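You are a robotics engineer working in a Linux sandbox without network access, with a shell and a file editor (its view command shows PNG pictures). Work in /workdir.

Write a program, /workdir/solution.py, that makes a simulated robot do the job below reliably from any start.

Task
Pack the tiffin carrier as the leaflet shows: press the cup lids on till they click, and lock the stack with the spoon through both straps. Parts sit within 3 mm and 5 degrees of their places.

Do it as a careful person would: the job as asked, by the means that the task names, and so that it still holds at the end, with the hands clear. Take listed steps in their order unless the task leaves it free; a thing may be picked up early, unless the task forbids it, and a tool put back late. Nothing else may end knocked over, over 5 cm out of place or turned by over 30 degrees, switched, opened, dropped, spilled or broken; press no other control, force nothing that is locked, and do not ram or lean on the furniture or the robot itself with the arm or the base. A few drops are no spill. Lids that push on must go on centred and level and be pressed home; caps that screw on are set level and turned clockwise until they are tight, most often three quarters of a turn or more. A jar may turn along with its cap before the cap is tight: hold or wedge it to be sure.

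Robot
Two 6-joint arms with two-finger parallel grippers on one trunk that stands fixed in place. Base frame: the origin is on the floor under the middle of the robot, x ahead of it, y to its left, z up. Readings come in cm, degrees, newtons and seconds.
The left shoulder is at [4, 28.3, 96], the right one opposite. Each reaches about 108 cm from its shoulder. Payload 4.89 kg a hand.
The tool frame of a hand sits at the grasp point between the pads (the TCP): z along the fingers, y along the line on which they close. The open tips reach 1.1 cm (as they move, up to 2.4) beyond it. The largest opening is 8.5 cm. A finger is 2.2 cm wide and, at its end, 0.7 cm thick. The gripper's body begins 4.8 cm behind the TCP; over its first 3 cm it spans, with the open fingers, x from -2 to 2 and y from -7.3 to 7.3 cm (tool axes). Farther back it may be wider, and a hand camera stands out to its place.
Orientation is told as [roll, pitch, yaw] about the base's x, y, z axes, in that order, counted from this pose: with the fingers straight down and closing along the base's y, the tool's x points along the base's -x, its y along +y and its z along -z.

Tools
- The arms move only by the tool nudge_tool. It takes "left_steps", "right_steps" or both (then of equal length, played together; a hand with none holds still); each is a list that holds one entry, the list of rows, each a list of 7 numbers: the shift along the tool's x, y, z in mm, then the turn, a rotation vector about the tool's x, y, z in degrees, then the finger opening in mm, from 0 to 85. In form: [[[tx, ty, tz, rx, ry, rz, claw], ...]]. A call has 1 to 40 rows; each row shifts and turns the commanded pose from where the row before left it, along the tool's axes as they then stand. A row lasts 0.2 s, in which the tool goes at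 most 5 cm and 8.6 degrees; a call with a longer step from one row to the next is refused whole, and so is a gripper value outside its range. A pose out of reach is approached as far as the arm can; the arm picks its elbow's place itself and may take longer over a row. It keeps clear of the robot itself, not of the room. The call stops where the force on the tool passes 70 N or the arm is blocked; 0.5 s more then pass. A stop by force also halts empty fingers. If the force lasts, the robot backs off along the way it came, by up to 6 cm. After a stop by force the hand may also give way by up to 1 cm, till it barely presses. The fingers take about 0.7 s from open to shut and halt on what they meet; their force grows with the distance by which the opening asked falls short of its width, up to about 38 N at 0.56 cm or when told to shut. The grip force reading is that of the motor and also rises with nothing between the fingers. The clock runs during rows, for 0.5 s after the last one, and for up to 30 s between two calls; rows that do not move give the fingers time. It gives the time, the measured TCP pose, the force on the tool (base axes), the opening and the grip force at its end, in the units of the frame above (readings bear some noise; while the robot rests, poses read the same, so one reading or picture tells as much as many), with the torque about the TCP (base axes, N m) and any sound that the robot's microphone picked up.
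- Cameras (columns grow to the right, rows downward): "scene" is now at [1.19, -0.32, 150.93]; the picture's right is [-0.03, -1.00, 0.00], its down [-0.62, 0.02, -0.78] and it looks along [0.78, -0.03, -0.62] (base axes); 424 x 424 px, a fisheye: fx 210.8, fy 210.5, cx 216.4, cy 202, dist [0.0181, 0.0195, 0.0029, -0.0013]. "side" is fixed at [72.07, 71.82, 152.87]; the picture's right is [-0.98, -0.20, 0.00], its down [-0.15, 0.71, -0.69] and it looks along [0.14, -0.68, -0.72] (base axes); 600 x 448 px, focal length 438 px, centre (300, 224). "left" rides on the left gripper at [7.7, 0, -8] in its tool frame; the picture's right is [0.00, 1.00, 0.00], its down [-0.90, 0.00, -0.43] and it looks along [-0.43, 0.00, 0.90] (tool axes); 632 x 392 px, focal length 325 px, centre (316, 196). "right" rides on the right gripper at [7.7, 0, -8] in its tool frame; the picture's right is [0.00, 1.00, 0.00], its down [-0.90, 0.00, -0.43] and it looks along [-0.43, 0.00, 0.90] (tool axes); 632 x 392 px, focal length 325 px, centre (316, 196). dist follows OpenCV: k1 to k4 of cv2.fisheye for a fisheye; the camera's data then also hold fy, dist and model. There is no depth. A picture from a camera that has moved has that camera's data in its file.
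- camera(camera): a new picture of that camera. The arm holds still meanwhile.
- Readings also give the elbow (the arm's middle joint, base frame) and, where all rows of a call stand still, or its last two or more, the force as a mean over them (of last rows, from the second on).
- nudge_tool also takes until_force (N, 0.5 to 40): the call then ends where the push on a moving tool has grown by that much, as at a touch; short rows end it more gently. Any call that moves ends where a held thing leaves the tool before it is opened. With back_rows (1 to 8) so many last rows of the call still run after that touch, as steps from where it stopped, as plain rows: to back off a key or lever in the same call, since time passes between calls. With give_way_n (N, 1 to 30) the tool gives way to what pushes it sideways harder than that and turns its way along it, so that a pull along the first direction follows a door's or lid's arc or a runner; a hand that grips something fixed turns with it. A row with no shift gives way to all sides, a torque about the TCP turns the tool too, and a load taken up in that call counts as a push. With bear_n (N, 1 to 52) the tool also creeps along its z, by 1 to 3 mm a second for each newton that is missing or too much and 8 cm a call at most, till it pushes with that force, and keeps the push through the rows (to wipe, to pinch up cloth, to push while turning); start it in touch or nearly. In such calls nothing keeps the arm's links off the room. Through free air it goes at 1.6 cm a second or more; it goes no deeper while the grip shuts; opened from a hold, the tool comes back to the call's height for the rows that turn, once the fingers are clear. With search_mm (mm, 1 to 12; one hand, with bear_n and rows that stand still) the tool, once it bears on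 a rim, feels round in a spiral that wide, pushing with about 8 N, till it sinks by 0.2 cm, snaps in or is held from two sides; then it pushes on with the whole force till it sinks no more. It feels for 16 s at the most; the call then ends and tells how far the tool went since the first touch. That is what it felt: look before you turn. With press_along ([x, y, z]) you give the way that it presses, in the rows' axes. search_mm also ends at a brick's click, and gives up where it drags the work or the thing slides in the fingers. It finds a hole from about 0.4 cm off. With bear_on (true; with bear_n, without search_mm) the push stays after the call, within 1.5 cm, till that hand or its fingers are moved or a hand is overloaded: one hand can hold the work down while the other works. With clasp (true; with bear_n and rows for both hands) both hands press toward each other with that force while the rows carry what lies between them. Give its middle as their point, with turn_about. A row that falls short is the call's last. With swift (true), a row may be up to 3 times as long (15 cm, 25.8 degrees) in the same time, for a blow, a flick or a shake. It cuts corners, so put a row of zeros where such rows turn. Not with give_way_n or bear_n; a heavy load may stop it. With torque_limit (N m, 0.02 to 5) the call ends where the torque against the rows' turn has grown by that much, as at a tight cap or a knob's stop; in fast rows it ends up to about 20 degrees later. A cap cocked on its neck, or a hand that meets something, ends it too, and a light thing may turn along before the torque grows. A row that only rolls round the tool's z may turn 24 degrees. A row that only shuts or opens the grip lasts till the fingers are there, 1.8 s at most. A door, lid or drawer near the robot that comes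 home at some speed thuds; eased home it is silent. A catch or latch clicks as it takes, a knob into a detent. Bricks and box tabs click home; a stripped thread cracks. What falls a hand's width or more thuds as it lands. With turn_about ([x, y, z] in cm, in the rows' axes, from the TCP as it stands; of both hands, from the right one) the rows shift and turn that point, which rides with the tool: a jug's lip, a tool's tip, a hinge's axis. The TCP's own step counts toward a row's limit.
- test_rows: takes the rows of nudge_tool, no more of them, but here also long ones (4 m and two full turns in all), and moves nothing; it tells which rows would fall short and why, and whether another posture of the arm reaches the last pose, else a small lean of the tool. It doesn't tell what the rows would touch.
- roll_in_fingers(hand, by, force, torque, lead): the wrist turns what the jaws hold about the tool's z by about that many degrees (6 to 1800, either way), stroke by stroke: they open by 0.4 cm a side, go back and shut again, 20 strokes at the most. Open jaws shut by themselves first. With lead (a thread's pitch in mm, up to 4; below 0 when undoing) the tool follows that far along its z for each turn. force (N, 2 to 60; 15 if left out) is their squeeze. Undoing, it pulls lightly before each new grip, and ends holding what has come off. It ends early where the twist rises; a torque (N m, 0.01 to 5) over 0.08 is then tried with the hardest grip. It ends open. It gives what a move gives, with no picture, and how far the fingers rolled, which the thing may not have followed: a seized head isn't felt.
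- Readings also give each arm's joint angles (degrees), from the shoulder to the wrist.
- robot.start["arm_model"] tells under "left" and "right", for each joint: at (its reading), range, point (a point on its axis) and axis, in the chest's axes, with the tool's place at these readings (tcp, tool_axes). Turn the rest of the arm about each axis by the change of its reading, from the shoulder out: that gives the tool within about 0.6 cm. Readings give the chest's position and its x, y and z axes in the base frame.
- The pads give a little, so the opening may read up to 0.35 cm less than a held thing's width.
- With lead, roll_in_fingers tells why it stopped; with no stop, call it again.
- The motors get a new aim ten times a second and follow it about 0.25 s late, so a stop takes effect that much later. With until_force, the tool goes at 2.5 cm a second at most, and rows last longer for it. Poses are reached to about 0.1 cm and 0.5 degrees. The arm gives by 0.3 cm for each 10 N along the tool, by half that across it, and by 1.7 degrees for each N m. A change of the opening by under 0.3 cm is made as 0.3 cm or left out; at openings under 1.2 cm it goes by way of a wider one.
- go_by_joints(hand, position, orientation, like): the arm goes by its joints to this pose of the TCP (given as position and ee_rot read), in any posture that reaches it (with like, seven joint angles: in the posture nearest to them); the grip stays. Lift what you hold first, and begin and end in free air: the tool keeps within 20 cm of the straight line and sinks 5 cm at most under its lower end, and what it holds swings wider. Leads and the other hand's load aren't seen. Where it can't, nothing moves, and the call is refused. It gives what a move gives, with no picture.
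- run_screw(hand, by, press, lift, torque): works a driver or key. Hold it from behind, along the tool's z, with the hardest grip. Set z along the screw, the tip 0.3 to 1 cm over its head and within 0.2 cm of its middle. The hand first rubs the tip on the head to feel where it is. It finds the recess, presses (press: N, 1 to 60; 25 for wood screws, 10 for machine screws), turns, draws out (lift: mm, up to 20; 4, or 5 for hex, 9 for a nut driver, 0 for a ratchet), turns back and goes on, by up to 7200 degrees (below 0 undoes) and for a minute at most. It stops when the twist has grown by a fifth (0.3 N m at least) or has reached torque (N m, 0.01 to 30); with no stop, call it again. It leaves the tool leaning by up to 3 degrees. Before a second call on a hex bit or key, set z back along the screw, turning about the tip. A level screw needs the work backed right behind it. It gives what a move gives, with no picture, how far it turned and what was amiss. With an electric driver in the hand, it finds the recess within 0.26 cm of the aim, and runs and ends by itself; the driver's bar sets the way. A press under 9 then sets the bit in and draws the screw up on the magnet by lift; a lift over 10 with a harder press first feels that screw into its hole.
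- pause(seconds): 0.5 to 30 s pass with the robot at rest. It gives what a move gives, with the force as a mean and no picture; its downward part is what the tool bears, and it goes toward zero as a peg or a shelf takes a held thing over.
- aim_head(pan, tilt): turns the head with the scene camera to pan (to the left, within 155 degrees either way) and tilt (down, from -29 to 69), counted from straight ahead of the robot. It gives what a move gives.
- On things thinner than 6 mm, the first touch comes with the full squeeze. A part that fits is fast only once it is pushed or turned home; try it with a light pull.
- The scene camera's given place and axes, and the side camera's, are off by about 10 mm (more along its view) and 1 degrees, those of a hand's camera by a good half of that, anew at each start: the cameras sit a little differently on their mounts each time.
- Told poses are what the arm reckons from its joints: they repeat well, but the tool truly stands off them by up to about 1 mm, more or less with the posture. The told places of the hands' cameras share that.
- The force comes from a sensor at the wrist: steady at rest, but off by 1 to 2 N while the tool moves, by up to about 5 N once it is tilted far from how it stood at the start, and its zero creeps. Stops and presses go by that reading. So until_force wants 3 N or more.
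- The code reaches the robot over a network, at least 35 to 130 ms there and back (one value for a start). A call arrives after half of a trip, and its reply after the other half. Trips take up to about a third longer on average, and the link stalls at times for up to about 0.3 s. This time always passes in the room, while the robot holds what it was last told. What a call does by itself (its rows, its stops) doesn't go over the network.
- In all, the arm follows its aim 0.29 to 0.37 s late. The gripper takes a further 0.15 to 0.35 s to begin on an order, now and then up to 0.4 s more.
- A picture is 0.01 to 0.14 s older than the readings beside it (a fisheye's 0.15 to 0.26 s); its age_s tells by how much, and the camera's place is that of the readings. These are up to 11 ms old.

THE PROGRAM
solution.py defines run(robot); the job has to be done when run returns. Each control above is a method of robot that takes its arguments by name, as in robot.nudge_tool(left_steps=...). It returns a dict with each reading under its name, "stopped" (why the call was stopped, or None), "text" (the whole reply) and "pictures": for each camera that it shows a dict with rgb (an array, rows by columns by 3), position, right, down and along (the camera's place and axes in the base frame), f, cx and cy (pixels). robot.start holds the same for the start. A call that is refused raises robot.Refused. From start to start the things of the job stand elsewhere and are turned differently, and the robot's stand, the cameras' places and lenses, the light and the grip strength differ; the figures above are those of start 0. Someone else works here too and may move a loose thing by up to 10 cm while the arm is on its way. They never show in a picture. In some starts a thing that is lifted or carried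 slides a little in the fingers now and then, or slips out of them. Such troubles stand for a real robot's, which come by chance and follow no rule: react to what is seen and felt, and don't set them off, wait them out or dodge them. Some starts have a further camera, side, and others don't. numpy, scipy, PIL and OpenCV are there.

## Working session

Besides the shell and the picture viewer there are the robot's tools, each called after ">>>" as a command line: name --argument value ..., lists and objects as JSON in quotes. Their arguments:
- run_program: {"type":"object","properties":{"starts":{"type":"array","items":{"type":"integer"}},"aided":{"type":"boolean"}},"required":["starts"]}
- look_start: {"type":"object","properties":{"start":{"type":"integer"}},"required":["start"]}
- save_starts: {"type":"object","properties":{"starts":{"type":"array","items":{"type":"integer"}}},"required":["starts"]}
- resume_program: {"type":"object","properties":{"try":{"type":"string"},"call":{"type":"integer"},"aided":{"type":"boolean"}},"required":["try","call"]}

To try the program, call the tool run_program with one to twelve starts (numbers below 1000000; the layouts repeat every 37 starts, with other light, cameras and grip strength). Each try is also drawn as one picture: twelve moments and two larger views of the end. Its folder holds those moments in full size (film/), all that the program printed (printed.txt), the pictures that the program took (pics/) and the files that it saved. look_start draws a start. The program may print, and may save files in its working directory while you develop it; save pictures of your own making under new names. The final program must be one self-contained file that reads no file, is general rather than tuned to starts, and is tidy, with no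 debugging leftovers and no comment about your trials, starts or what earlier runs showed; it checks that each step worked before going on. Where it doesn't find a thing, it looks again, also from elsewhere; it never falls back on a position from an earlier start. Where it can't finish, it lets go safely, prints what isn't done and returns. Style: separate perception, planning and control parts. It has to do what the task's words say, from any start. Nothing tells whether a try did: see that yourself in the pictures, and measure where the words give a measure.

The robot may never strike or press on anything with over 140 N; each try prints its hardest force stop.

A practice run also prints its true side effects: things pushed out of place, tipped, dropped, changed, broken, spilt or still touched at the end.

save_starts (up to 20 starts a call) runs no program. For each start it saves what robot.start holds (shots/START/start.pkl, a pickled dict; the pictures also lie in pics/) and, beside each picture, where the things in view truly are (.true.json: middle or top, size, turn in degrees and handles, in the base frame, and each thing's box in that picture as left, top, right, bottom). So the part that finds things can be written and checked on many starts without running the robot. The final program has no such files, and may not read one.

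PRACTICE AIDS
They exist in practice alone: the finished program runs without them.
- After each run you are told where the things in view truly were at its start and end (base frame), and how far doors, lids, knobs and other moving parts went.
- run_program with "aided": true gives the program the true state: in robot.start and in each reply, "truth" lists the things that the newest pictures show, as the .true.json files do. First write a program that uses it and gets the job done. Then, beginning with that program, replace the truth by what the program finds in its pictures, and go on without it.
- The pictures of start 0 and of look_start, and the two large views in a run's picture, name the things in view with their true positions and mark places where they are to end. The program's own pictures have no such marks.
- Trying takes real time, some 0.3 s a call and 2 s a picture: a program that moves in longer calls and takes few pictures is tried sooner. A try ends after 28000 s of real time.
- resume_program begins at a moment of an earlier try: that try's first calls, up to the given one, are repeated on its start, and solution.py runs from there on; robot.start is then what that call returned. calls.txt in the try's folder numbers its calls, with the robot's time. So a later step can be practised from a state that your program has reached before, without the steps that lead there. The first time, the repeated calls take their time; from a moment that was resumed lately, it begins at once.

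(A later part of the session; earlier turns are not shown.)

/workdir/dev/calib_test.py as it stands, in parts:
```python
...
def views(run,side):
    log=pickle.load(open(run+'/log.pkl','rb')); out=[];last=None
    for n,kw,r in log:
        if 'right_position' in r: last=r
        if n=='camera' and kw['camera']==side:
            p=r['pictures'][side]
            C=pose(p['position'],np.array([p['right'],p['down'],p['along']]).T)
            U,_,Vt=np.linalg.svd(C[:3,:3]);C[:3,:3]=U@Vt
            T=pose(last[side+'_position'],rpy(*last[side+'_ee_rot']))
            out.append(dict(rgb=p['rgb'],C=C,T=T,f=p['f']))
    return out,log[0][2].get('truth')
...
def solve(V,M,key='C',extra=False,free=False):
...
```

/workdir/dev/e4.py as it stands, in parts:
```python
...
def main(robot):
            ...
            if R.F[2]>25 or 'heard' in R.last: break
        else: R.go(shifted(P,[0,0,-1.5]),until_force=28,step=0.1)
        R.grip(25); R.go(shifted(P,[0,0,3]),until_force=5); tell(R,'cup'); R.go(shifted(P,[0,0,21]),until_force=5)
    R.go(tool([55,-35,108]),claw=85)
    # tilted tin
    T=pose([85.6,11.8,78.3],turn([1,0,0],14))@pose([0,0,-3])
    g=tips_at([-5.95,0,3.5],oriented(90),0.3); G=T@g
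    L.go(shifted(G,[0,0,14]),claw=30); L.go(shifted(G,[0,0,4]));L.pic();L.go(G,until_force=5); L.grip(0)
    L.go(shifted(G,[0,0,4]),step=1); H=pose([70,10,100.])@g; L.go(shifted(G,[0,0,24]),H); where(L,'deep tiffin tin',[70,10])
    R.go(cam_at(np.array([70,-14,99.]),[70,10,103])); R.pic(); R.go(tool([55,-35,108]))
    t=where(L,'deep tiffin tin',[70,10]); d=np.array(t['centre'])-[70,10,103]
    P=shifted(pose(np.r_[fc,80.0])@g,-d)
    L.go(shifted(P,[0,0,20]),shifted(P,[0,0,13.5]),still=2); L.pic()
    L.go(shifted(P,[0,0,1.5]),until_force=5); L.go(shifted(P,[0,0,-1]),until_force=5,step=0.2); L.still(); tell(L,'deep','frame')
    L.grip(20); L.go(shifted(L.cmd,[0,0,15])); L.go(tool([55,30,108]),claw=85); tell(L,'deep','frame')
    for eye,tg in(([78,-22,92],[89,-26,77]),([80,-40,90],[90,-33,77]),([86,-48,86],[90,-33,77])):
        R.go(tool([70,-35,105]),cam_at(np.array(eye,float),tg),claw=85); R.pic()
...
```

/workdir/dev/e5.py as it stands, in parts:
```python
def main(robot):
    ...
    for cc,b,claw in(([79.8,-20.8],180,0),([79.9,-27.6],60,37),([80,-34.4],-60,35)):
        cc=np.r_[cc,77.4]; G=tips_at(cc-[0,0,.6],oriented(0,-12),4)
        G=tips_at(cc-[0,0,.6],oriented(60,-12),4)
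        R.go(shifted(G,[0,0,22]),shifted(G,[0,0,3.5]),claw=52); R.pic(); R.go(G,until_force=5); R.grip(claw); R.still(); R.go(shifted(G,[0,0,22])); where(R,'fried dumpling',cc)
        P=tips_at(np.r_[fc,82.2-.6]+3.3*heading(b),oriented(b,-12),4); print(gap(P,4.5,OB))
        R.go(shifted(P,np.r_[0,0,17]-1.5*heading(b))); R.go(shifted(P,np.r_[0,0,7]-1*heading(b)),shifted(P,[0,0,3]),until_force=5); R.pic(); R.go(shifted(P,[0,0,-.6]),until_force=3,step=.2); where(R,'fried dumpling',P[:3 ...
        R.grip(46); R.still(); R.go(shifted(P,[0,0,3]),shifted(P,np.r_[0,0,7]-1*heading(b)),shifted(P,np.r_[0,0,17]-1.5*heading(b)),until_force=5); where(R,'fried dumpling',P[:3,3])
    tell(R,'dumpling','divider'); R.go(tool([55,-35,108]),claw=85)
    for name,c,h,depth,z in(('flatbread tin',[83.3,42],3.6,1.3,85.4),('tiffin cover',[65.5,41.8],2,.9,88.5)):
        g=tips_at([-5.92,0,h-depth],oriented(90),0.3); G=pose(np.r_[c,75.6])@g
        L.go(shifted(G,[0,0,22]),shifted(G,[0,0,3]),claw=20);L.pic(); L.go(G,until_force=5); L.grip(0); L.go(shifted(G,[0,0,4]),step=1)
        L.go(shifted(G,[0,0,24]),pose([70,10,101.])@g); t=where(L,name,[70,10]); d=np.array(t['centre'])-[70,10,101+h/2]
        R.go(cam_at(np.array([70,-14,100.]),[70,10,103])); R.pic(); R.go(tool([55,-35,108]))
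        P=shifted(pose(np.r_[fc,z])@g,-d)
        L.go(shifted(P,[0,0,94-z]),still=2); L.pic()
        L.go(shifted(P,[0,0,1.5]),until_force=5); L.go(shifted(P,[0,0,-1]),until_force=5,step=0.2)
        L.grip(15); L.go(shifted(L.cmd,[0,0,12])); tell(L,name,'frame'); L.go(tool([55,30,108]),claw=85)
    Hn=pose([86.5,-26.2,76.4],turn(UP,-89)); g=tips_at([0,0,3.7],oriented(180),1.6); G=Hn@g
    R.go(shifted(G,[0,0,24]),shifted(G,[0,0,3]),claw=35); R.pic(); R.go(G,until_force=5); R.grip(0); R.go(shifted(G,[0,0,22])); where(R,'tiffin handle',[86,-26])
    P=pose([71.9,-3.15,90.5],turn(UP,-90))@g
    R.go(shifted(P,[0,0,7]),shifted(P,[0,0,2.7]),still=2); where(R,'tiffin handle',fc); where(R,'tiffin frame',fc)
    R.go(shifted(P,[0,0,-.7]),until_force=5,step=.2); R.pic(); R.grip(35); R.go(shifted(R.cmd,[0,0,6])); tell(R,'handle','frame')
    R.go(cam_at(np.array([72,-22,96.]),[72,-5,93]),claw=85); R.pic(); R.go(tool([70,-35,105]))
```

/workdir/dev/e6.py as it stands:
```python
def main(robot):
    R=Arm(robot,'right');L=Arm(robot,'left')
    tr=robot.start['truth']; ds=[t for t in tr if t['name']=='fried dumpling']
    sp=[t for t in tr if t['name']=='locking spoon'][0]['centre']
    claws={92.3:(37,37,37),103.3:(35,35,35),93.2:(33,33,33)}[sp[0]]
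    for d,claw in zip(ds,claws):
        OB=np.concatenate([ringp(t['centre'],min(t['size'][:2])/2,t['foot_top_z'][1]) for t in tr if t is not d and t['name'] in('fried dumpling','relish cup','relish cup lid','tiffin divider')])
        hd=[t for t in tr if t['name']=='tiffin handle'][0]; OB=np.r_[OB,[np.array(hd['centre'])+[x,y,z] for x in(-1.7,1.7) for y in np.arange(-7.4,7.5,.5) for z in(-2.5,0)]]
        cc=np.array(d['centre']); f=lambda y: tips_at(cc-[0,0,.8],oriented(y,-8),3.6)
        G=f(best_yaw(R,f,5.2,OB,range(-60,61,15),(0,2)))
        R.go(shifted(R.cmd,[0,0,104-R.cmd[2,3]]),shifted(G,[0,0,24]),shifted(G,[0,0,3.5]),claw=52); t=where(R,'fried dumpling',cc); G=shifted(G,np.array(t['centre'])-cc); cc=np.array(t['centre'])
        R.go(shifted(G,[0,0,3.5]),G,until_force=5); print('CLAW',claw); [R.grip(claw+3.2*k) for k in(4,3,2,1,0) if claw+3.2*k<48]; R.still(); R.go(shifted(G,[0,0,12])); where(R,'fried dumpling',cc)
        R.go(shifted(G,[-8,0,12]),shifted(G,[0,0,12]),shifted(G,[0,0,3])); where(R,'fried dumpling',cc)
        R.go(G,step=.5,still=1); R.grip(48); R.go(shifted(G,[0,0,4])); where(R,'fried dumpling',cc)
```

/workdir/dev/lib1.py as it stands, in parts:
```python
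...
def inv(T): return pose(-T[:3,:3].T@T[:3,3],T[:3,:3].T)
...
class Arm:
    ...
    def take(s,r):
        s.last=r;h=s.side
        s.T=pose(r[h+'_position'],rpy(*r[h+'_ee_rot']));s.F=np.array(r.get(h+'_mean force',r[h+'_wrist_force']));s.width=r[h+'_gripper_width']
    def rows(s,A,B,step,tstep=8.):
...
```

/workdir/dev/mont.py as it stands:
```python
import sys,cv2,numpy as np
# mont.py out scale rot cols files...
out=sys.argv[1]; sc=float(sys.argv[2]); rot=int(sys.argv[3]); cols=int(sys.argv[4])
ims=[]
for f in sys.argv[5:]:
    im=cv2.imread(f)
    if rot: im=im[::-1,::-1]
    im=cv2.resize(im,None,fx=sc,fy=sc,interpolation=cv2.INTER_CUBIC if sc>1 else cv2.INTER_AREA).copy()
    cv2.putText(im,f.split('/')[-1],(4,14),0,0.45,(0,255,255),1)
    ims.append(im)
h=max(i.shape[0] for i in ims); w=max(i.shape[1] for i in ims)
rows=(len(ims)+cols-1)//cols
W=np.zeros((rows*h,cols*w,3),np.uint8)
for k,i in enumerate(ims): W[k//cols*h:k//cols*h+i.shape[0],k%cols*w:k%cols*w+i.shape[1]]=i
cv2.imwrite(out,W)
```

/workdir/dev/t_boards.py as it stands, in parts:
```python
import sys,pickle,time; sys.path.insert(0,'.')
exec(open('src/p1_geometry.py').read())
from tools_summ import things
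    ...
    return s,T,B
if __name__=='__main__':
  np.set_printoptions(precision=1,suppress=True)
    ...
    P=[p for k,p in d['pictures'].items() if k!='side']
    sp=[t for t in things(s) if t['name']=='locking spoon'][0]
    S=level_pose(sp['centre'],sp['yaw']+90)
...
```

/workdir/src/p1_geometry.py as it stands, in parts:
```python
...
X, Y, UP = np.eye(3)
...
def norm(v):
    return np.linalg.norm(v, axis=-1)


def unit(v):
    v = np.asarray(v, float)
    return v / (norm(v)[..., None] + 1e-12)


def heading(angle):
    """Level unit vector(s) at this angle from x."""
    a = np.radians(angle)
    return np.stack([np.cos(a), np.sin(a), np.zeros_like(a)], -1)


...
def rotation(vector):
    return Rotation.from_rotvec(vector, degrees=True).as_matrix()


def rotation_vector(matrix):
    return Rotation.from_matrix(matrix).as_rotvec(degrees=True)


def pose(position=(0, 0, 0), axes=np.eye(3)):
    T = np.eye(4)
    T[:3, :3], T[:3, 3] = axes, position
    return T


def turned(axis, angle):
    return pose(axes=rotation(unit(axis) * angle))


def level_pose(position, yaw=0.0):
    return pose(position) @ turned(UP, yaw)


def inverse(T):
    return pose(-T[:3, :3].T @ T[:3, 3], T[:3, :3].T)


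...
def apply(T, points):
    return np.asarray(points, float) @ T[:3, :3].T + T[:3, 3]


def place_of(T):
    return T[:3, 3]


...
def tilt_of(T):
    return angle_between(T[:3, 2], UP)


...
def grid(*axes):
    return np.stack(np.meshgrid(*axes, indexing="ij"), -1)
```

View /workdir/pics/m1.png

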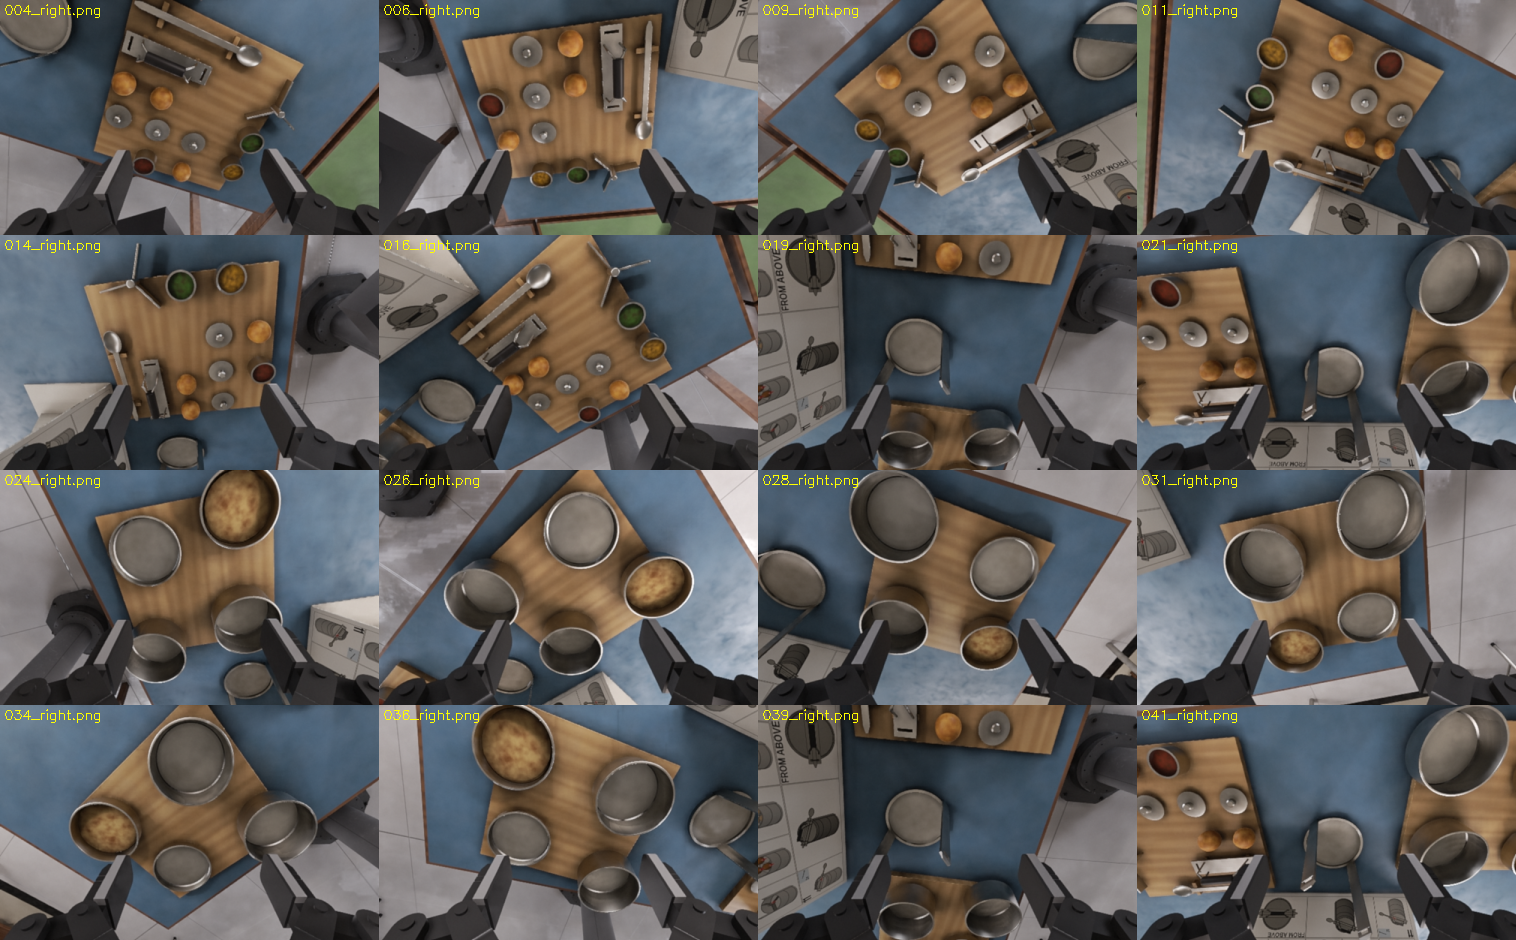

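```bash
cd /workdir; cat > src/p2_models.py <<'EOF'


# ======================================================================================
# Models: the parts and the robot
# ======================================================================================

SKIN = 0.04  # solids are this much smaller when they hide things, so that their own edges show


class Ring:
    """A solid of revolution between two radii and two heights."""

    def __init__(self, inner, outer, low, high, frame=np.eye(4)):
        self.inner, self.outer, self.low, self.high, self.frame = inner, outer, low, high, frame

    def hides(self, eye, points):
        start = apply(inverse(self.frame), eye)
        ray = (points - eye) @ self.frame[:3, :3]
        ends = (np.array([[self.low + SKIN], [self.high - SKIN]]) - start[2]) / (ray[:, 2] + 1e-9)
        enter, leave = np.maximum(ends.min(0), 0), np.minimum(ends.max(0), 1)
        nearest = np.clip(-(ray[:, :2] @ start[:2]) / (norm(ray[:, :2]) ** 2 + 1e-9), enter, leave)
        radius = norm(start[:2] + np.array([nearest, enter, leave])[..., None] * ray[:, :2])
        outside_bore = radius[1:].max(0) > self.inner + SKIN
        return (enter < leave) & (radius[0] < self.outer - SKIN) & outside_bore

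    def surface(self):
        rims = [(self.outer, z) for z in steps(self.low, self.high, 0.7)]
        rims += [(r, self.high) for r in steps(self.inner, self.outer, 0.7)[:-1]]
        circles = [r * heading(steps(0, 360, 25 / max(r, 0.3))) + z * UP for r, z in rims]
        return apply(self.frame, np.vstack(circles))


class Box:
    def __init__(self, low, high, frame=np.eye(4)):
        self.low, self.high, self.frame = np.minimum(low, high), np.maximum(low, high), frame

    def hides(self, eye, points):
        start = apply(inverse(self.frame), eye)
        ray = (points - eye) @ self.frame[:3, :3]
        ends = (np.array([self.low + SKIN, self.high - SKIN])[:, None] - start) / (ray + 1e-9)
        return np.maximum(ends.min(0).max(1), 0) < np.minimum(ends.max(0).min(1), 1)

    def surface(self):
        points = grid(*(steps(a, b, 0.7) for a, b in zip(self.low, self.high)))
        return apply(self.frame, points.reshape(-1, 3))


def steps(first, last, longest):
    return np.linspace(first, last, int(np.ceil(abs(last - first) / longest - 1e-9)) + 1)


# An edge is an array of samples: a point, the edge's direction there, and a radius. Where the
# radius isn't zero, the edge is the outline of a round body with the point on its axis.

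def edge(points, directions, radius=0.0):
    directions = np.broadcast_to(unit(directions), points.shape)
    return np.column_stack([points, directions, np.full(len(points), radius)])


def circle(radius, height, count=None):
    count = count or int(16 + 7 * radius)
    angles = np.arange(count) * 360 / count
    return edge(radius * heading(angles) + height * UP, heading(angles + 90))


def line(start, end, spacing=0.5, radius=0.0):
    start, run = np.array(start, float), np.subtract(end, start)
    count = max(1, round(norm(run) / spacing))
    return edge(start + np.outer((np.arange(count) + 0.5) / count, run), run, radius)


def polyline(corners, spacing=0.5):
    return np.vstack([line(a, b, spacing) for a, b in zip(corners, corners[1:])])


def rectangle(x0, x1, y0, y1, z, spacing=0.5):
    return polyline([(x0, y0, z), (x1, y0, z), (x1, y1, z), (x0, y1, z), (x0, y0, z)], spacing)


def outline(start, end, radius, spacing=0.5):
    return np.vstack([line(start, end, spacing, radius), line(end, start, spacing, radius)])


def moved(T, samples):
    return np.column_stack([apply(T, samples[:, :3]), samples[:, 3:6] @ T[:3, :3].T, samples[:, 6]])


class Shape:
    """A kind of part. Its origin lies under its middle, level with its foot."""

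    def __init__(self, name, edges, solids, period=0, leans=()):
        self.name, self.edges, self.solids = name, np.vstack(edges), solids
        self.period = period  # turn about z after which it looks the same; 0 if it is round
        self.leans = leans  # tilts at which it rests when it hangs over a board's edge
        self.surface = np.vstack([solid.surface() for solid in solids])
        self.height = self.surface[:, 2].max()
        self.radius = norm(self.surface[:, :2]).max()


def tin_shape(name, height, floor):
    edges = [circle(6.1, height), circle(5.8, height), circle(6.1, 0.5), circle(5.8, floor),
             outline(0.5 * UP, height * UP, 6.1)]
    return Shape(name, edges, [Ring(5.8, 6.1, 0.5, height), Ring(0, 5.8, 0, floor)], leans=[15])


def cup_shape():
    edges = [circle(2.35, 3), circle(2.0, 3), circle(2.35, 0), outline(0 * UP, 3 * UP, 2.35)]
    return Shape("cup", edges, [Ring(2.0, 2.35, 0, 3), Ring(0, 2.0, 0, 1.8)], leans=[25, 38])


def lid_shape():
    edges = [circle(2.45, 0.73), circle(2.45, 0.5), circle(0.65, 2.2, 12),
             outline(1.0 * UP, 2.1 * UP, 0.7, 0.3)]
    solids = [Ring(0, 1.9, 0, 0.5), Ring(0, 2.45, 0.5, 0.73), Ring(0, 0.7, 0.73, 2.2)]
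    return Shape("lid", edges, solids, leans=[25, 38, 51])


def divider_shape():
    edges, solids = [circle(0.6, 3.6, 12), outline(2 * UP, 3.6 * UP, 0.63, 0.4)], [Ring(0, 0.63, 0, 3.6)]
    for angle, y in itertools.product((90, 210, 330), (-0.12, 0.12)):
        side = polyline([(0.7, y, 2), (5.65, y, 2), (5.65, y, 0), (0.7, y, 0)])
        edges.append(moved(turned(UP, angle), side))
    solids += [Box((0, -0.12, 0), (5.65, 0.12, 2), turned(UP, angle)) for angle in (90, 210, 330)]
    return Shape("divider", edges, solids, period=120, leans=[20])


def dumpling_shape():
    edges = [edge(np.tile(1.8 * UP, (40, 1)), heading(np.arange(40) * 9.0), 1.95)]
    solids = [Ring(0, 1.3, 0, 3.6), Ring(0, 1.9, 0.9, 2.7)]
    return Shape("dumpling", edges, solids)


def frame_shape():
    edges = [circle(6.25, 1.0), circle(5.9, 1.0), circle(6.25, 0)]
    solids = [Ring(0, 6.25, 0, 0.4), Ring(5.9, 6.25, 0, 1.0)]
    for sign in (-1, 1):
        for x in (6.25 * sign, 6.55 * sign):
            edges.append(polyline([(x, -1, 1), (x, -1, 17.9), (x, -0.55, 18.5), (x, 0.55, 18.5),
                                   (x, 1, 17.9), (x, 1, 1)], 0.7))
        solids.append(Box((6.25 * sign, -1, 0), (6.55 * sign, 1, 18.5)))
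    return Shape("frame", edges, solids, period=180)


def handle_shape():
    along_x = pose([0, 0, 4.7]) @ turned(Y, 90)
    edges = [rectangle(-7.4, 7.4, -1.7, 1.7, 0.3), outline((-3, 0, 4.7), (3, 0, 4.7), 0.8),
             *(rectangle(x - 0.22, x + 0.22, -1.15, 1.15, 0.3) for x in (-6.4, 6.4))]
    solids = [Box((-7.4, -1.7, 0), (7.4, 1.7, 0.3)), Ring(0, 0.8, -3, 3, along_x)]
    return Shape("handle", edges, solids, period=180)


def spoon_shape():
    angles = np.linspace(-150, 150, 24)
    bowl = edge(heading(angles) * [2.13, 1.6, 0] + [8.62, 0, 0.5], heading(angles + 90) * [2.13, 1.6, 0])
    stem = polyline([(6.4, -0.5, 0.3), (-9.55, -0.5, 0.3), (-10.75, -0.2, 0.3), (-10.75, 0.2, 0.3),
                     (-9.55, 0.5, 0.3), (6.4, 0.5, 0.3)])
    solids = [Box((-10.75, -0.5, 0), (6.5, 0.5, 0.3)), Ring(0, 1.6, 0, 0.3, pose([8.62, 0, 0]))]
    return Shape("spoon", [stem, bowl], solids, period=360)


def board_shape():
    half = 15.5
    edges = [rectangle(-half, half, -half, half, 1.6, 1.0)]
    return Shape("board", edges, [Box((-half, -half, 1.5), (half, half, 1.6))], period=90)


FRAME, CUP, LID, DIVIDER = frame_shape(), cup_shape(), lid_shape(), divider_shape()
DUMPLING, HANDLE, SPOON, BOARD = dumpling_shape(), handle_shape(), spoon_shape(), board_shape()
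DEEP_TIN = tin_shape("deep tin", 6.0, 0.5)
BREAD_TIN = tin_shape("flatbread tin", 3.6, 1.8)
COVER = tin_shape("cover", 2.0, 0.5)


@dataclass(eq=False)
class Part:
    shape: Shape
    pose: np.ndarray
    score: float = 0.0  # how well the pictures bore this pose out, from 0 to 1
    colour: str = ""

    @property
    def place(self):
        return place_of(self.pose)

    @property
    def middle(self):
        return apply(self.pose, self.shape.height / 2 * UP)

    def hides(self, eye, points):
        back = inverse(self.pose)
        eye, points = apply(back, eye), apply(back, points)
        return np.any([solid.hides(eye, points) for solid in self.shape.solids], axis=0)


# The robot. MOUNT is the pose of a hand's camera in the tool frame.

ARM_BASE = {"left": np.array([6.0, 42.0, 96.0]), "right": np.array([6.0, -42.0, 96.0])}
MOUNT = pose([7.7, 0, -8], np.array([[0, 1, 0], [-0.9027, 0, -0.4303], [-0.4303, 0, 0.9027]]).T)
WIDE_OPEN = 8.5


def fingertip(width):
    """How far the fingertips reach beyond the TCP at this opening."""
    return np.sqrt(5.75 ** 2 - (width / 2 - 0.57) ** 2) - 3.3


def finger_boxes(width):
    """Boxes round the finger on the +y side: half its size in x, then its span in y and z."""
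    inner, tip, share = width / 2, fingertip(width), width / WIDE_OPEN
    knee_y, knee_z = 6.3 + share, -6.35 - 2.4 * share
    boxes = [(1.1, inner, inner + 0.8, tip - 3.75, tip),
             (1.1, inner, inner + 1.35, tip - 3.9, tip - 0.5),
             (1.4, inner, inner + 3.1, tip - 5.7, tip - 3.9),
             (1.95, min(inner, 1.0), inner + 1.4, -8.5, tip - 3.9)]
    for k in range(3):
        boxes.append((1.5, 0, np.interp(k + 1, (0, 3), (inner + 3.1, knee_y)),
                      knee_z - 1.2, np.interp(k, (0, 3), (tip - 4.6, knee_z + 0.9))))
    return [((-x, y0, z0), (x, y1, z1)) for x, y0, y1, z0, z1 in boxes]


def pad_edges(width):
    """The bright sides of both pads, which the hand's camera sees, in the tool frame."""
    near, far, tip = width / 2 + 0.12, width / 2 + 0.75, fingertip(width)
    return np.vstack([
        polyline([(1.1, s * near, tip - 0.3), (1.1, s * near, tip - 3.75), (1.1, s * far, tip - 3.75),
                  (1.1, s * far, tip - 0.3)], 0.12) for s in (-1, 1)])
EOF
cat > src/p3_perception.py <<'EOF'


# ======================================================================================
# Perception
# ======================================================================================

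class Lens:
    """How a hand's camera truly sits on its mount, as against how it is told to sit."""

    def __init__(self):
        self.correction = np.eye(4)


class View:
    """A picture of a hand's camera, with its edges."""

    def __init__(self, picture, lens, width, held=None):
        axes = np.array([picture[key] for key in ("right", "down", "along")]).T
        self.told = pose(picture["position"], Rotation.from_matrix(axes).as_matrix())
        self.tool = self.told @ inverse(MOUNT)
        self.lens, self.width, self.held = lens, width, held
        self.rgb = np.float32(picture["rgb"])
        self.focal = picture["f"]
        self.centre = np.array([picture["cx"], picture["cy"]]) - 0.5
        self.gradient = gradient_tensor(self.rgb)
        self.mask_fingers()

    @property
    def camera(self):
        return self.told @ self.lens.correction

    def pixels(self, local):
        return self.centre + self.focal * local[..., :2] / np.maximum(local[..., 2:], 0.5)

    def project(self, points):
        return self.pixels(apply(inverse(self.camera), points))

    def mask_fingers(self):
        self.free = np.zeros(self.rgb.shape[:2], np.uint8)
        self.free[3:-3, 3:-3] = 1
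        for (low, high), sign in itertools.product(finger_boxes(self.width), (-1, 1)):
            corners = grid(*zip(low, high)).reshape(-1, 3) * [1, sign, 1]
            hull = cv2.convexHull(np.int32(self.project(apply(self.tool, corners))))
            cv2.fillConvexPoly(self.free, hull, 0)

    def shows(self, points, blockers=()):
        """Which of the points are in the picture, with nothing in front of them."""
        local = apply(inverse(self.camera), points)
        seen = (local[:, 2] > 2) & (sample(self.free, self.pixels(local)[None], cv2.INTER_NEAREST)[0] > 0)
        eye = place_of(self.camera)
        sight = unit(points.mean(0) - eye)
        spread = norm(points - points.mean(0)).max()
        for part in blockers:
            size = np.hypot(part.shape.radius, part.shape.height / 2)
            if norm(np.cross(part.middle - eye, sight)) < size + spread:
                seen &= ~part.hides(eye, points)
        return seen


def sample(image, pixels, interpolation=cv2.INTER_LINEAR):
    return cv2.remap(image, np.float32(pixels), None, interpolation)


def gradient_tensor(rgb):
    """Squared colour gradient (xx, xy, yy), scaled so that 1 is a faint but real edge."""
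    smooth = cv2.GaussianBlur(np.sqrt(rgb + 10), (0, 0), 0.8)
    gx, gy = (cv2.Scharr(smooth, cv2.CV_32F, *order) / 32 for order in ((1, 0), (0, 1)))
    tensor = np.stack([(gx * gx).sum(2), (gx * gy).sum(2), (gy * gy).sum(2)], -1)
    grain = np.median(tensor[::3, ::3, 0] + tensor[::3, ::3, 2])
    return tensor / np.float32(6 * grain + (0.008 * smooth.mean()) ** 2)


def edge_points(samples, eye):
    """Where the samples of an edge are when they are seen from the eye."""
    points, directions, radii = samples[:, :3], samples[:, 3:6], samples[:, 6:]
    towards = eye - points
    towards = towards - directions * (towards * directions).sum(1, keepdims=True)
    sine = np.minimum(radii / (norm(towards)[:, None] + 1e-9), 0.99)
    towards = unit(towards)
    return points + radii * (sine * towards + np.sqrt(1 - sine ** 2) * np.cross(directions, towards))


@dataclass
class Matches:
    """Edge samples, each with the edge in the picture that lies nearest to it."""
    points: np.ndarray
    slopes: np.ndarray  # pixels across the edge for each cm that the point moves
    offsets: np.ndarray  # pixels to the picture's edge
    weights: np.ndarray
    quality: np.ndarray

    def jacobian(self, T):
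        """How the offsets shrink with a shift along and a turn about the axes of T."""
        slopes = self.slopes @ T[:3, :3]
        return np.hstack([slopes, np.radians(np.cross(apply(inverse(T), self.points), slopes))])


def match_edges(view, samples, slack):
    """Search across each sample, about as far as slack (cm), for an edge that runs its way."""
    camera = view.camera
    points = edge_points(samples, place_of(camera))
    local = apply(inverse(camera), points)
    scale = view.focal / np.maximum(local[:, 2], 2)
    normals = unit(np.cross(local, samples[:, 3:6] @ camera[:3, :3])[:, :2])
    spread = np.maximum(slack * scale, 1.0)[:, None]
    reach = int(min(2.5 * spread.max(), 45)) + 2
    across = np.arange(-reach, reach + 1.0)
    tensor = sample(view.gradient, view.pixels(local)[:, None] + across[:, None] * normals[:, None])
    nx, ny = normals[:, :1], normals[:, 1:]
    energy = nx * nx * tensor[..., 0] + 2 * nx * ny * tensor[..., 1] + ny * ny * tensor[..., 2]
    strength = np.sqrt(np.maximum(energy, 0))
    before, here, after = strength[:, :-2], strength[:, 1:-1], strength[:, 2:]
    parallel = np.clip(4 * (energy / (tensor[..., 0] + tensor[..., 2] + 1e-6))[:, 1:-1] - 2.8, 0, 1)
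    evidence = (here >= before) * (here > after) * parallel * here ** 2 / (here ** 2 + 1)
    offsets = across[1:-1] + np.clip((after - before) / (4 * here - 2 * before - 2 * after + 1e-6), -1, 1)
    weights = evidence * np.exp(-0.5 * (offsets / spread) ** 2)
    best = np.arange(len(points)), weights.argmax(1)
    depthwise = -(normals * local[:, :2]).sum(1) / np.maximum(local[:, 2], 2)
    slopes = scale[:, None] * np.column_stack([normals, depthwise]) @ camera[:3, :3].T
    return Matches(points, slopes, offsets[best], weights[best] / (4 * spread[:, 0] ** 2), weights[best])


def visible_samples(part, view, others=()):
    """Which samples of a part's edges the view shows."""
    samples = moved(part.pose, part.shape.edges)
    eye = place_of(view.camera)
    points = edge_points(samples, eye)
    end_on = norm(np.cross(unit(points - eye), samples[:, 3:6])) < 0.25
    return view.shows(points, [part, *others, *filter(None, [view.held])]) & ~end_on


def nudged(T, step):
    return T @ pose(step[:3], rotation(step[3:]))


def leeway(shape, across=2.0, height=2.0, tilt=20.0, yaw=20.0):
    """How far a fit may stray from its first guess, along and about the part's own axes."""
    return np.array([across, across, height, tilt, tilt, yaw if shape.period else 0.01])


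def fit(part, views, freedom, others=(), slack=0.4):
    """The part at the pose near its present one that best suits the edges in the views."""
    part = Part(part.shape, part.pose, 0.0, part.colour)
    guess, stiffness = part.pose, np.diag(np.asarray(freedom, float) ** -2)
    schedule = np.geomspace(slack, 0.06, 4 + int(2 * np.log2(slack / 0.06)))
    for round_, spread in enumerate(schedule):
        if round_ in (0, len(schedule) // 2):
            seen = [(view, visible_samples(part, view, others)) for view in views]
            seen = [(view, chosen) for view, chosen in seen if chosen.sum() >= 8]
        samples = moved(part.pose, part.shape.edges)
        matches = [match_edges(view, samples[chosen], spread) for view, chosen in seen]
        strayed = inverse(part.pose) @ guess
        normal = stiffness.copy()
        pull = stiffness @ np.r_[place_of(strayed), rotation_vector(strayed[:3, :3])]
        for match in matches:
            J = match.jacobian(part.pose)
            weighted = J.T * match.weights * max(1.0, spread / 0.1) ** 2
            normal += weighted @ J
            pull += weighted @ match.offsets
        part.pose = nudged(part.pose, np.linalg.solve(normal, pull))
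    count = sum(len(match.quality) for match in matches)
    part.score = sum(match.quality.sum() for match in matches) / (count + 10)
    return part


def pad_matches(view, slack):
    return match_edges(view, moved(view.tool, pad_edges(view.width)), slack)


def calibrate_by_pads(views):
    """Find the camera's place on the hand from the pads, which stand still in all its views."""
    first, lens = views[0], views[0].lens
    mean = np.mean([np.sqrt(view.rgb) for view in views], axis=0) ** 2
    tensor = gradient_tensor(mean)
    tensor = cv2.GaussianBlur(tensor / (tensor[..., :1] + tensor[..., 2:] + 4), (0, 0), 1.5)
    samples = moved(inverse(MOUNT), pad_edges(first.width)[::2])
    shifts = grid(*[np.arange(-2.0, 2.01, 0.1)] * 2, np.arange(-2.4, 2.41, 0.2)).reshape(-1, 3)
    scores = []
    for some in np.array_split(shifts, 8):
        local = samples[:, :3] - some[:, None]
        nx, ny = np.moveaxis(unit(np.cross(local, samples[:, 3:6])[..., :2]), -1, 0)
        xx, xy, yy = np.moveaxis(sample(tensor, first.pixels(local)), -1, 0)
        scores.append(((nx * nx - ny * ny) * (xx - yy) + 4 * nx * ny * xy).mean(1))
    lens.correction = pose(shifts[np.concatenate(scores).argmax()])
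    calibrate(views, [], slack=0.08)


def calibrate(views, parts, slack=0.25):
    """Adjust the lens of the views till they agree on the pads and on the parts."""
    lens = views[0].lens
    stiffness = np.diag(np.array([1.0, 1.0, 1.0, *[0.7 if parts else 0.01] * 3]) ** -2)
    for spread in np.geomspace(slack, 0.06, 4):
        parts = [fit(part, views, leeway(part.shape), slack=1.5 * spread) for part in parts]
        normal = stiffness.copy()
        pull = stiffness @ np.r_[place_of(lens.correction), rotation_vector(lens.correction[:3, :3])]
        for view in views:
            match = pad_matches(view, spread / 3)
            J = match.jacobian(view.camera)
            normal += J.T * match.weights @ J / len(views)
            pull += J.T * match.weights @ match.offsets / len(views)
        for part in parts:
            joint, joint_pull = np.zeros((12, 12)), np.zeros(12)
            joint[6:, 6:] = np.diag(leeway(part.shape) ** -2)
            for view in views:
                chosen = visible_samples(part, view)
                if chosen.sum() >= 8:
                    match = match_edges(view, moved(part.pose, part.shape.edges[chosen]), spread)
                    J = np.hstack([match.jacobian(view.camera), match.jacobian(part.pose)])
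                    joint += J.T * match.weights @ J
                    joint_pull += J.T * match.weights @ match.offsets
            coupling = joint[:6, 6:] @ np.linalg.inv(joint[6:, 6:])
            normal += joint[:6, :6] - coupling @ joint[6:, :6]
            pull += joint_pull[:6] - coupling @ joint_pull[6:]
        lens.correction = nudged(lens.correction, -np.linalg.solve(normal, pull))
        for view in views:
            view.mask_fingers()
EOF
cat > dev/data.py <<'EOF'
import sys,pickle,time,glob,re; sys.path.insert(0,'/workdir')
import numpy as np
for f in ('p1_geometry','p2_models','p3_perception'): exec(compile(open(f'/workdir/src/{f}.py').read(),f,'exec'))
np.set_printoptions(precision=2,suppress=True,linewidth=200)
SH={'tiffin frame':FRAME,'locking spoon':SPOON,'relish cup lid':LID,'tiffin cover':COVER,'tiffin divider':DIVIDER,'fried dumpling':DUMPLING,'deep tiffin tin':DEEP_TIN,'flatbread tin':BREAD_TIN,'relish cup':CUP,'tiffin handle':HANDLE}
def true_part(t):
    s=SH[t['name']]; c=np.array(t['centre'],float); c[2]-=t['size'][2]/2
    if s is DIVIDER: c=c-1.35*heading(t['yaw']+90)
    p=Part(s,level_pose(c,t['yaw'])); p.tilt=t['tilt']; p.centre=np.array(t['centre']); return p
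def load(run):
    log=pickle.load(open(run+'/log.pkl','rb')); lens={'left':Lens(),'right':Lens()}; V={'left':[],'right':[]}; T={}; last=log[0][2]
    for i,(n,kw,r) in enumerate(log):
        if 'right_position' in r: last=r
        for t in r.get('truth') or []: T[(t['name'],tuple(t['centre']))]=t
        if n=='camera' and kw['camera'] in V:
            k=kw['camera']; v=View(r['pictures'][k],lens[k],last[k+'_gripper_width']); v.index=i; v.truth=r.get('truth'); V[k].append(v)
    return log,V,[true_part(t) for t in T.values()]
def draw(view,parts,scale=1,box=None,others=True,gain=None):
    im=view.rgb[:,:,::-1]; 
    x0,y0,x1,y1=box or (0,0,632,392)
    im=cv2.warpAffine(im,np.float32([[scale,0,(-x0+.5)*scale-.5],[0,scale,(-y0+.5)*scale-.5]]),(int((x1-x0)*scale),int((y1-y0)*scale)),flags=cv2.INTER_CUBIC)
    im=np.uint8(np.clip(im/(gain or np.percentile(im,99.5)),0,1)**.8*255).copy()
    for p in parts:
        ch=visible_samples(p,view,[q for q in parts if q is not p] if others else [])
        P=edge_points(moved(p.pose,p.shape.edges[ch]),place_of(view.camera))
        for u,v in (view.project(P)-[x0,y0]+.5)*scale-.5: cv2.circle(im,(int(round(u)),int(round(v))),1 if scale>2 else 0,(0,255,0),-1)
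    return im
def crop(view,part,parts=None,size=240):
    uv=view.project(apply(part.pose,part.shape.surface)); c=(uv.max(0)+uv.min(0))/2; h=(uv.max(0)-uv.min(0)).max()*.56
    return cv2.resize(draw(view,[part] if parts is None else parts,size/(2*h),(c[0]-h,c[1]-h,c[0]+h,c[1]+h)),(size,size))
EOF
cat > /tmp/a.py <<'EOF'
exec(open('/workdir/dev/data.py').read())
import importlib.util
sp=importlib.util.spec_from_file_location('ct','/workdir/dev/calib_test.py'); ct=importlib.util.module_from_spec(sp); sp.loader.exec_module(ct)
def d6(T): return np.r_[place_of(T),rotation_vector(T[:3,:3])]
for run in sorted(glob.glob('runs/008*'))+sorted(glob.glob('runs/017*')):
    log,V,P=load(run)
    for k in V:
        if not V[k]: continue
        t=time.time(); calibrate_by_pads(V[k]); a=d6(V[k][0].lens.correction); t1=time.time()-t
        flat=[p for p in P if p.tilt<3 and p.shape not in(DUMPLING,)]
        flat=[q for q in (fit(p,V[k],leeway(p.shape)) for p in flat) if q.score>.25]
        calibrate(V[k],flat); t2=time.time()-t
        W,_=ct.views(run,k); x=ct.solve(W,ct.matches(W))[0]
        print(run[5:],k,a[:3],d6(V[k][0].lens.correction),'sift',x[:6],len(flat),round(t1,1),round(t2,1))
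EOF
python /tmp/a.py
```

```text
008_start0 left [-0.1   0.32  0.22] [-0.    0.26  0.17 -0.21 -0.28  0.15] sift [ 0.03  0.24  0.21 -0.42 -0.6   0.45] 12 0.4 2.3
008_start0 right [ 0.18  0.51 -0.41] [ 0.22  0.54 -0.33  0.01 -0.08  0.15] sift [ 0.22  0.55 -0.32  0.04 -0.08  0.15] 13 0.3 2.5
008_start22 left [ 1.17 -0.05 -0.82] [ 1.15 -0.1  -0.76 -0.17 -0.09 -0.31] sift [ 0.72  0.09 -0.21 -0.2   0.08 -0.68] 7 0.4 1.7
008_start22 right [-0.38  0.23  0.11] [-0.42  0.12  0.09 -0.64  0.13  0.07] sift [-0.47  0.13  0.11 -0.64  0.22  0.03] 10 0.4 2.0
008_start6 left [-0.   -0.53 -0.32] [ 0.01 -0.6  -0.29 -0.35 -0.07  0.07] sift [ 0.03 -0.59  0.08 -0.64 -0.15  0.44] 12 0.3 2.0
008_start6 right [ 0.26  0.39 -1.37] [ 0.24  0.44 -1.45  0.11 -0.14 -0.62] sift [ 0.35  0.43 -1.44  0.1  -0.32 -0.73] 10 0.3 2.2
008_start7 left [ 0.   -0.37  0.18] [ 0.04 -0.38  0.27 -0.22 -0.16 -0.17] sift [-0.32 -0.19  0.75 -0.3   0.07 -0.33] 10 0.3 2.0
008_start7 right [ 0.11  0.03 -0.56] [ 0.11  0.02 -0.57 -0.11  0.1   0.18] sift [ 0.13 -0.01 -0.59 -0.16  0.07  0.16] 11 0.3 2.1
017_start0 left [-0.1   0.32  0.22] [-0.04  0.28  0.2  -0.19 -0.26  0.21] sift [ 0.04  0.31  0.03 -0.48 -0.61  0.38] 10 0.3 1.6
017_start0 right [ 0.23  0.48 -0.19] [ 0.24  0.55 -0.32  0.03 -0.12  0.12] sift [ 0.17  0.49 -0.12  0.07 -0.    0.12] 12 0.3 1.8
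017_start1 right [-0.5   0.18 -1.41] [-0.49  0.16 -1.27 -0.11  0.19  0.23] sift [-0.52 -0.03 -0.96 -0.42  0.34  0.6 ] 13 0.4 3.2
017_start22 left [ 0.76  0.11 -0.2 ] [ 0.71  0.07 -0.3  -0.3   0.11 -0.58] sift [ 0.78  0.14 -0.46 -0.25 -0.01 -0.62] 7 0.3 1.3
017_start22 right [-0.38  0.23  0.11] [-0.43  0.15  0.14 -0.58  0.16 -0.  ] sift [-0.4  -0.02  0.45 -0.62  0.1   0.15] 10 0.3 1.5
```

```bash
cd /workdir; cat > dev/profile.py <<'EOF'
exec(open('/workdir/dev/data.py').read())
def calibrated(run):
    log,V,P=load(run); fits={}
    for k in V:
        if not V[k]: continue
        calibrate_by_pads(V[k])
        flat=[p for p in P if p.tilt<3 and p.shape not in(DUMPLING,)]
        flat=[q for q in (fit(p,V[k],leeway(p.shape)) for p in flat) if q.score>.25]
        calibrate(V[k],flat)
    return log,V,P
def evidence(view,pts,tan):
    cam=view.camera; local=apply(inverse(cam),pts); n=unit(np.cross(local,tan@cam[:3,:3])[...,:2]); uv=view.pixels(local)
    def st(o):
        t=sample(view.gradient,uv+o*n,cv2.INTER_CUBIC); return np.sqrt(np.maximum(n[...,0]**2*t[...,0]+2*n[...,0]*n[...,1]*t[...,1]+n[...,1]**2*t[...,2],0))
    a,b,c=st(-1),st(0),st(1); off=(c-a)/(4*b-2*a-2*c+1e-6)
    return (2*b>a+c)*np.exp(-.5*(off/.5)**2)*b*b/(b*b+2), sample(view.free,uv,cv2.INTER_NEAREST)>0
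if __name__=='__main__':
  acc={}
  for run in ['runs/008_start6','runs/008_start0','runs/008_start7','runs/017_start1','runs/017_start0']:
    log,V,P=calibrated(run)
    for p in P:
        if p.tilt>3 or p.shape not in (DEEP_TIN,BREAD_TIN,COVER,FRAME,CUP,LID): continue
        for k in V:
            W=[v for v in V[k] if norm(place_of(v.camera)-p.place)<42]
            if len(W)<4: continue
            q=fit(p,W,leeway(p.shape,height=.01,tilt=.01))
            if q.score<.3: continue
            rs=np.arange(0,3.2,.04)+(4 if p.shape.radius>4 else 0); zs=np.arange(6.6,-.5,-.04)
            a=np.arange(0,360,8.); G=grid(zs,rs).reshape(-1,2)
            pts=apply(q.pose,G[:,1,None,None]*heading(a)+G[:,0,None,None]*UP); tan=heading(a+90)@q.pose[:3,:3].T
            for v in W:
                e,ok=evidence(v,pts,tan); A=acc.setdefault(p.shape.name,[0,0]); A[0]+=(e*ok).sum(1).reshape(len(zs),-1); A[1]+=ok.sum(1).reshape(len(zs),-1)
  ims=[]
  for n,(e,c) in acc.items():
    m=e/np.maximum(c,1); im=cv2.applyColorMap(np.uint8(np.clip(m/m.max(),0,1)*255),cv2.COLORMAP_INFERNO); im=cv2.resize(im,None,fx=3,fy=3,interpolation=0)
    r0=0 if n in('cup','lid') else 4
    for z in range(7): y=int((6.6-z)/.04*3+1); cv2.line(im,(0,y),(8,y),(255,255,255)); cv2.putText(im,str(z),(10,y+4),0,.4,(255,255,255))
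    for r in range(4): x=int(r/.04*3+1); cv2.line(im,(x,0),(x,8),(255,255,255)); cv2.putText(im,str(r+r0),(x,20),0,.4,(255,255,255))
    cv2.putText(im,n,(60,40),0,.5,(0,255,0)); ims.append(im)
    s=cv2.GaussianBlur(m,(0,0),1); pk=np.argwhere((s==cv2.dilate(s,np.ones((7,5))))&(s>.35*s.max()))
    print(n,[(round(float(r0+j*.04),2),round(float(6.6-i*.04),2),round(float(s[i,j]),2)) for i,j in sorted(pk,key=lambda ij:-s[tuple(ij)])[:9]])
  cv2.imwrite('pics/m1.png',np.hstack(ims))
EOF
mv dev/profile.py dev/prof.py; time python dev/prof.py
```

```text
deep tin [(6.12, 5.88, 0.28), (6.0, 5.56, 0.27), (5.8, 5.88, 0.25), (5.88, -0.08, 0.21), (5.56, 0.4, 0.19), (5.68, 0.8, 0.18), (5.44, 1.24, 0.17), (5.2, 2.36, 0.14), (5.08, 2.92, 0.14)]
cover [(6.08, 1.28, 0.29), (6.04, 1.96, 0.29), (5.76, 0.6, 0.27), (5.88, 1.64, 0.27), (5.56, 0.92, 0.26), (5.88, 0.28, 0.25), (5.8, -0.0, 0.25), (6.24, -0.28, 0.21), (5.32, 1.48, 0.2)]
flatbread tin [(6.12, 3.36, 0.29), (5.8, 3.36, 0.27), (5.92, 3.04, 0.27), (5.92, 3.6, 0.27), (5.52, 1.04, 0.23), (5.32, 1.36, 0.22), (5.76, 4.32, 0.22), (5.56, 1.56, 0.21), (5.92, -0.0, 0.21)]
cup [(2.04, 2.96, 0.58), (2.36, 2.96, 0.5), (2.2, 2.56, 0.29), (2.16, 3.44, 0.29), (2.04, 2.24, 0.27)]
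lid [(2.48, 0.68, 0.48), (0.48, 2.2, 0.35), (0.6, 1.6, 0.34), (0.2, -0.12, 0.21), (0.0, 0.32, 0.2), (0.36, 0.48, 0.2), (0.0, -0.48, 0.2)]
frame [(6.32, 0.92, 0.51), (5.8, 0.92, 0.44), (5.92, 1.48, 0.39), (6.12, 0.32, 0.38), (6.0, -0.12, 0.35), (5.64, 0.44, 0.33), (5.52, 2.12, 0.32), (6.72, 0.2, 0.31), (6.56, 0.44, 0.31)]
real	0m34.336s
user	0m38.239s
sys	0m0.459s
```

View /workdir/pics/m1.png

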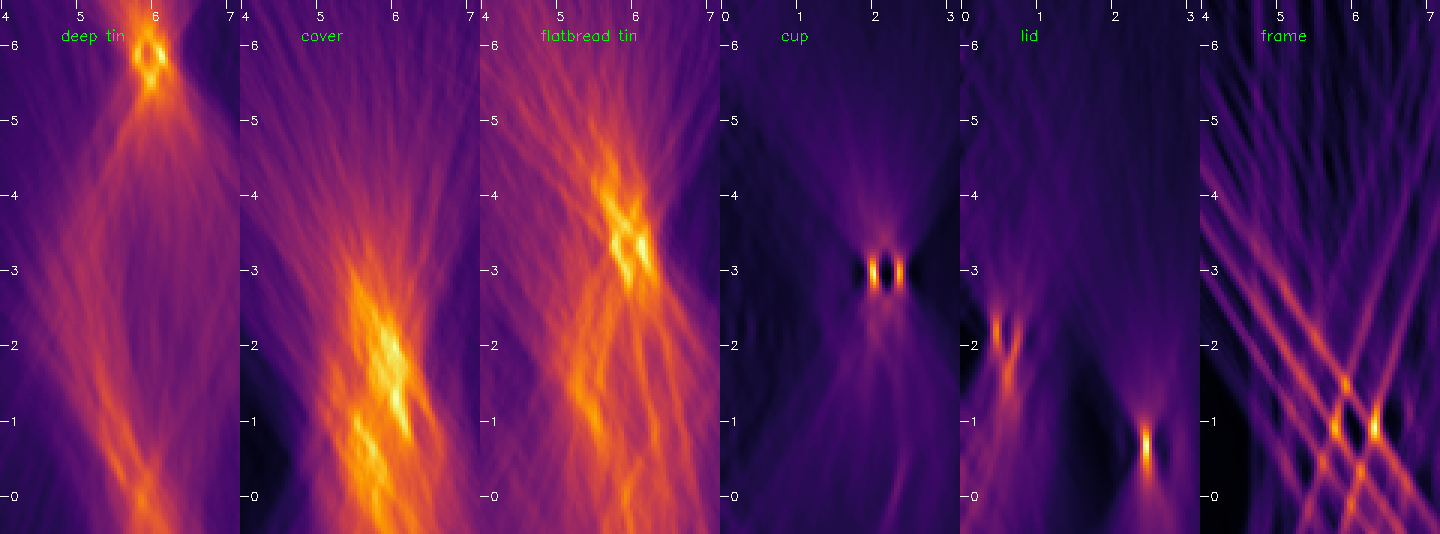

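```bash
cd /workdir; cat > /tmp/a.py <<'EOF'
exec(open('/workdir/dev/prof.py').read().split("if __name__")[0])
log,V,P=calibrated('runs/008_start6')
ims=[]
for sh,n in((COVER,3),(BREAD_TIN,2),(DEEP_TIN,2),(FRAME,1)):
    p=[p for p in P if p.shape is sh][0]; W=V['left']
    q=fit(p,W,leeway(sh)); print(sh.name,p.place,p.tilt,q.place,tilt_of(q.pose),q.score)
    W=sorted([v for v in W if visible_samples(q,v).mean()>.45],key=lambda v:norm(place_of(v.camera)-q.place))
    for v in W[:n]: ims.append(crop(v,q,[],380))
while len(ims)<8: ims.append(ims[0]*0)
cv2.imwrite('pics/m1.png',np.vstack([np.hstack(ims[:4]),np.hstack(ims[4:8])]))
EOF
python /tmp/a.py; python dev/mont.py pics/m2.png 1 1 2 runs/014_start6/pics/{293,312}_right.png runs/014_start6/pics/{291,310}_left.png
```

```text
cover [65.5 41.8 75.6] 0 [65.3  41.87 75.22] 2.70045681154354 0.5771951375178188
flatbread tin [83.3 42.  75.6] 0 [83.28 42.15 75.25] 1.7086559638829244 0.49986693374955987
deep tin [69.5 13.8 75.6] 0 [69.36 13.57 75.5 ] 1.2053935272381573 0.4883843761594449
frame [75.9  -6.5  73.95] 0 [75.77 -6.47 74.04] 0.4767561775780418 0.5335291977333536
```

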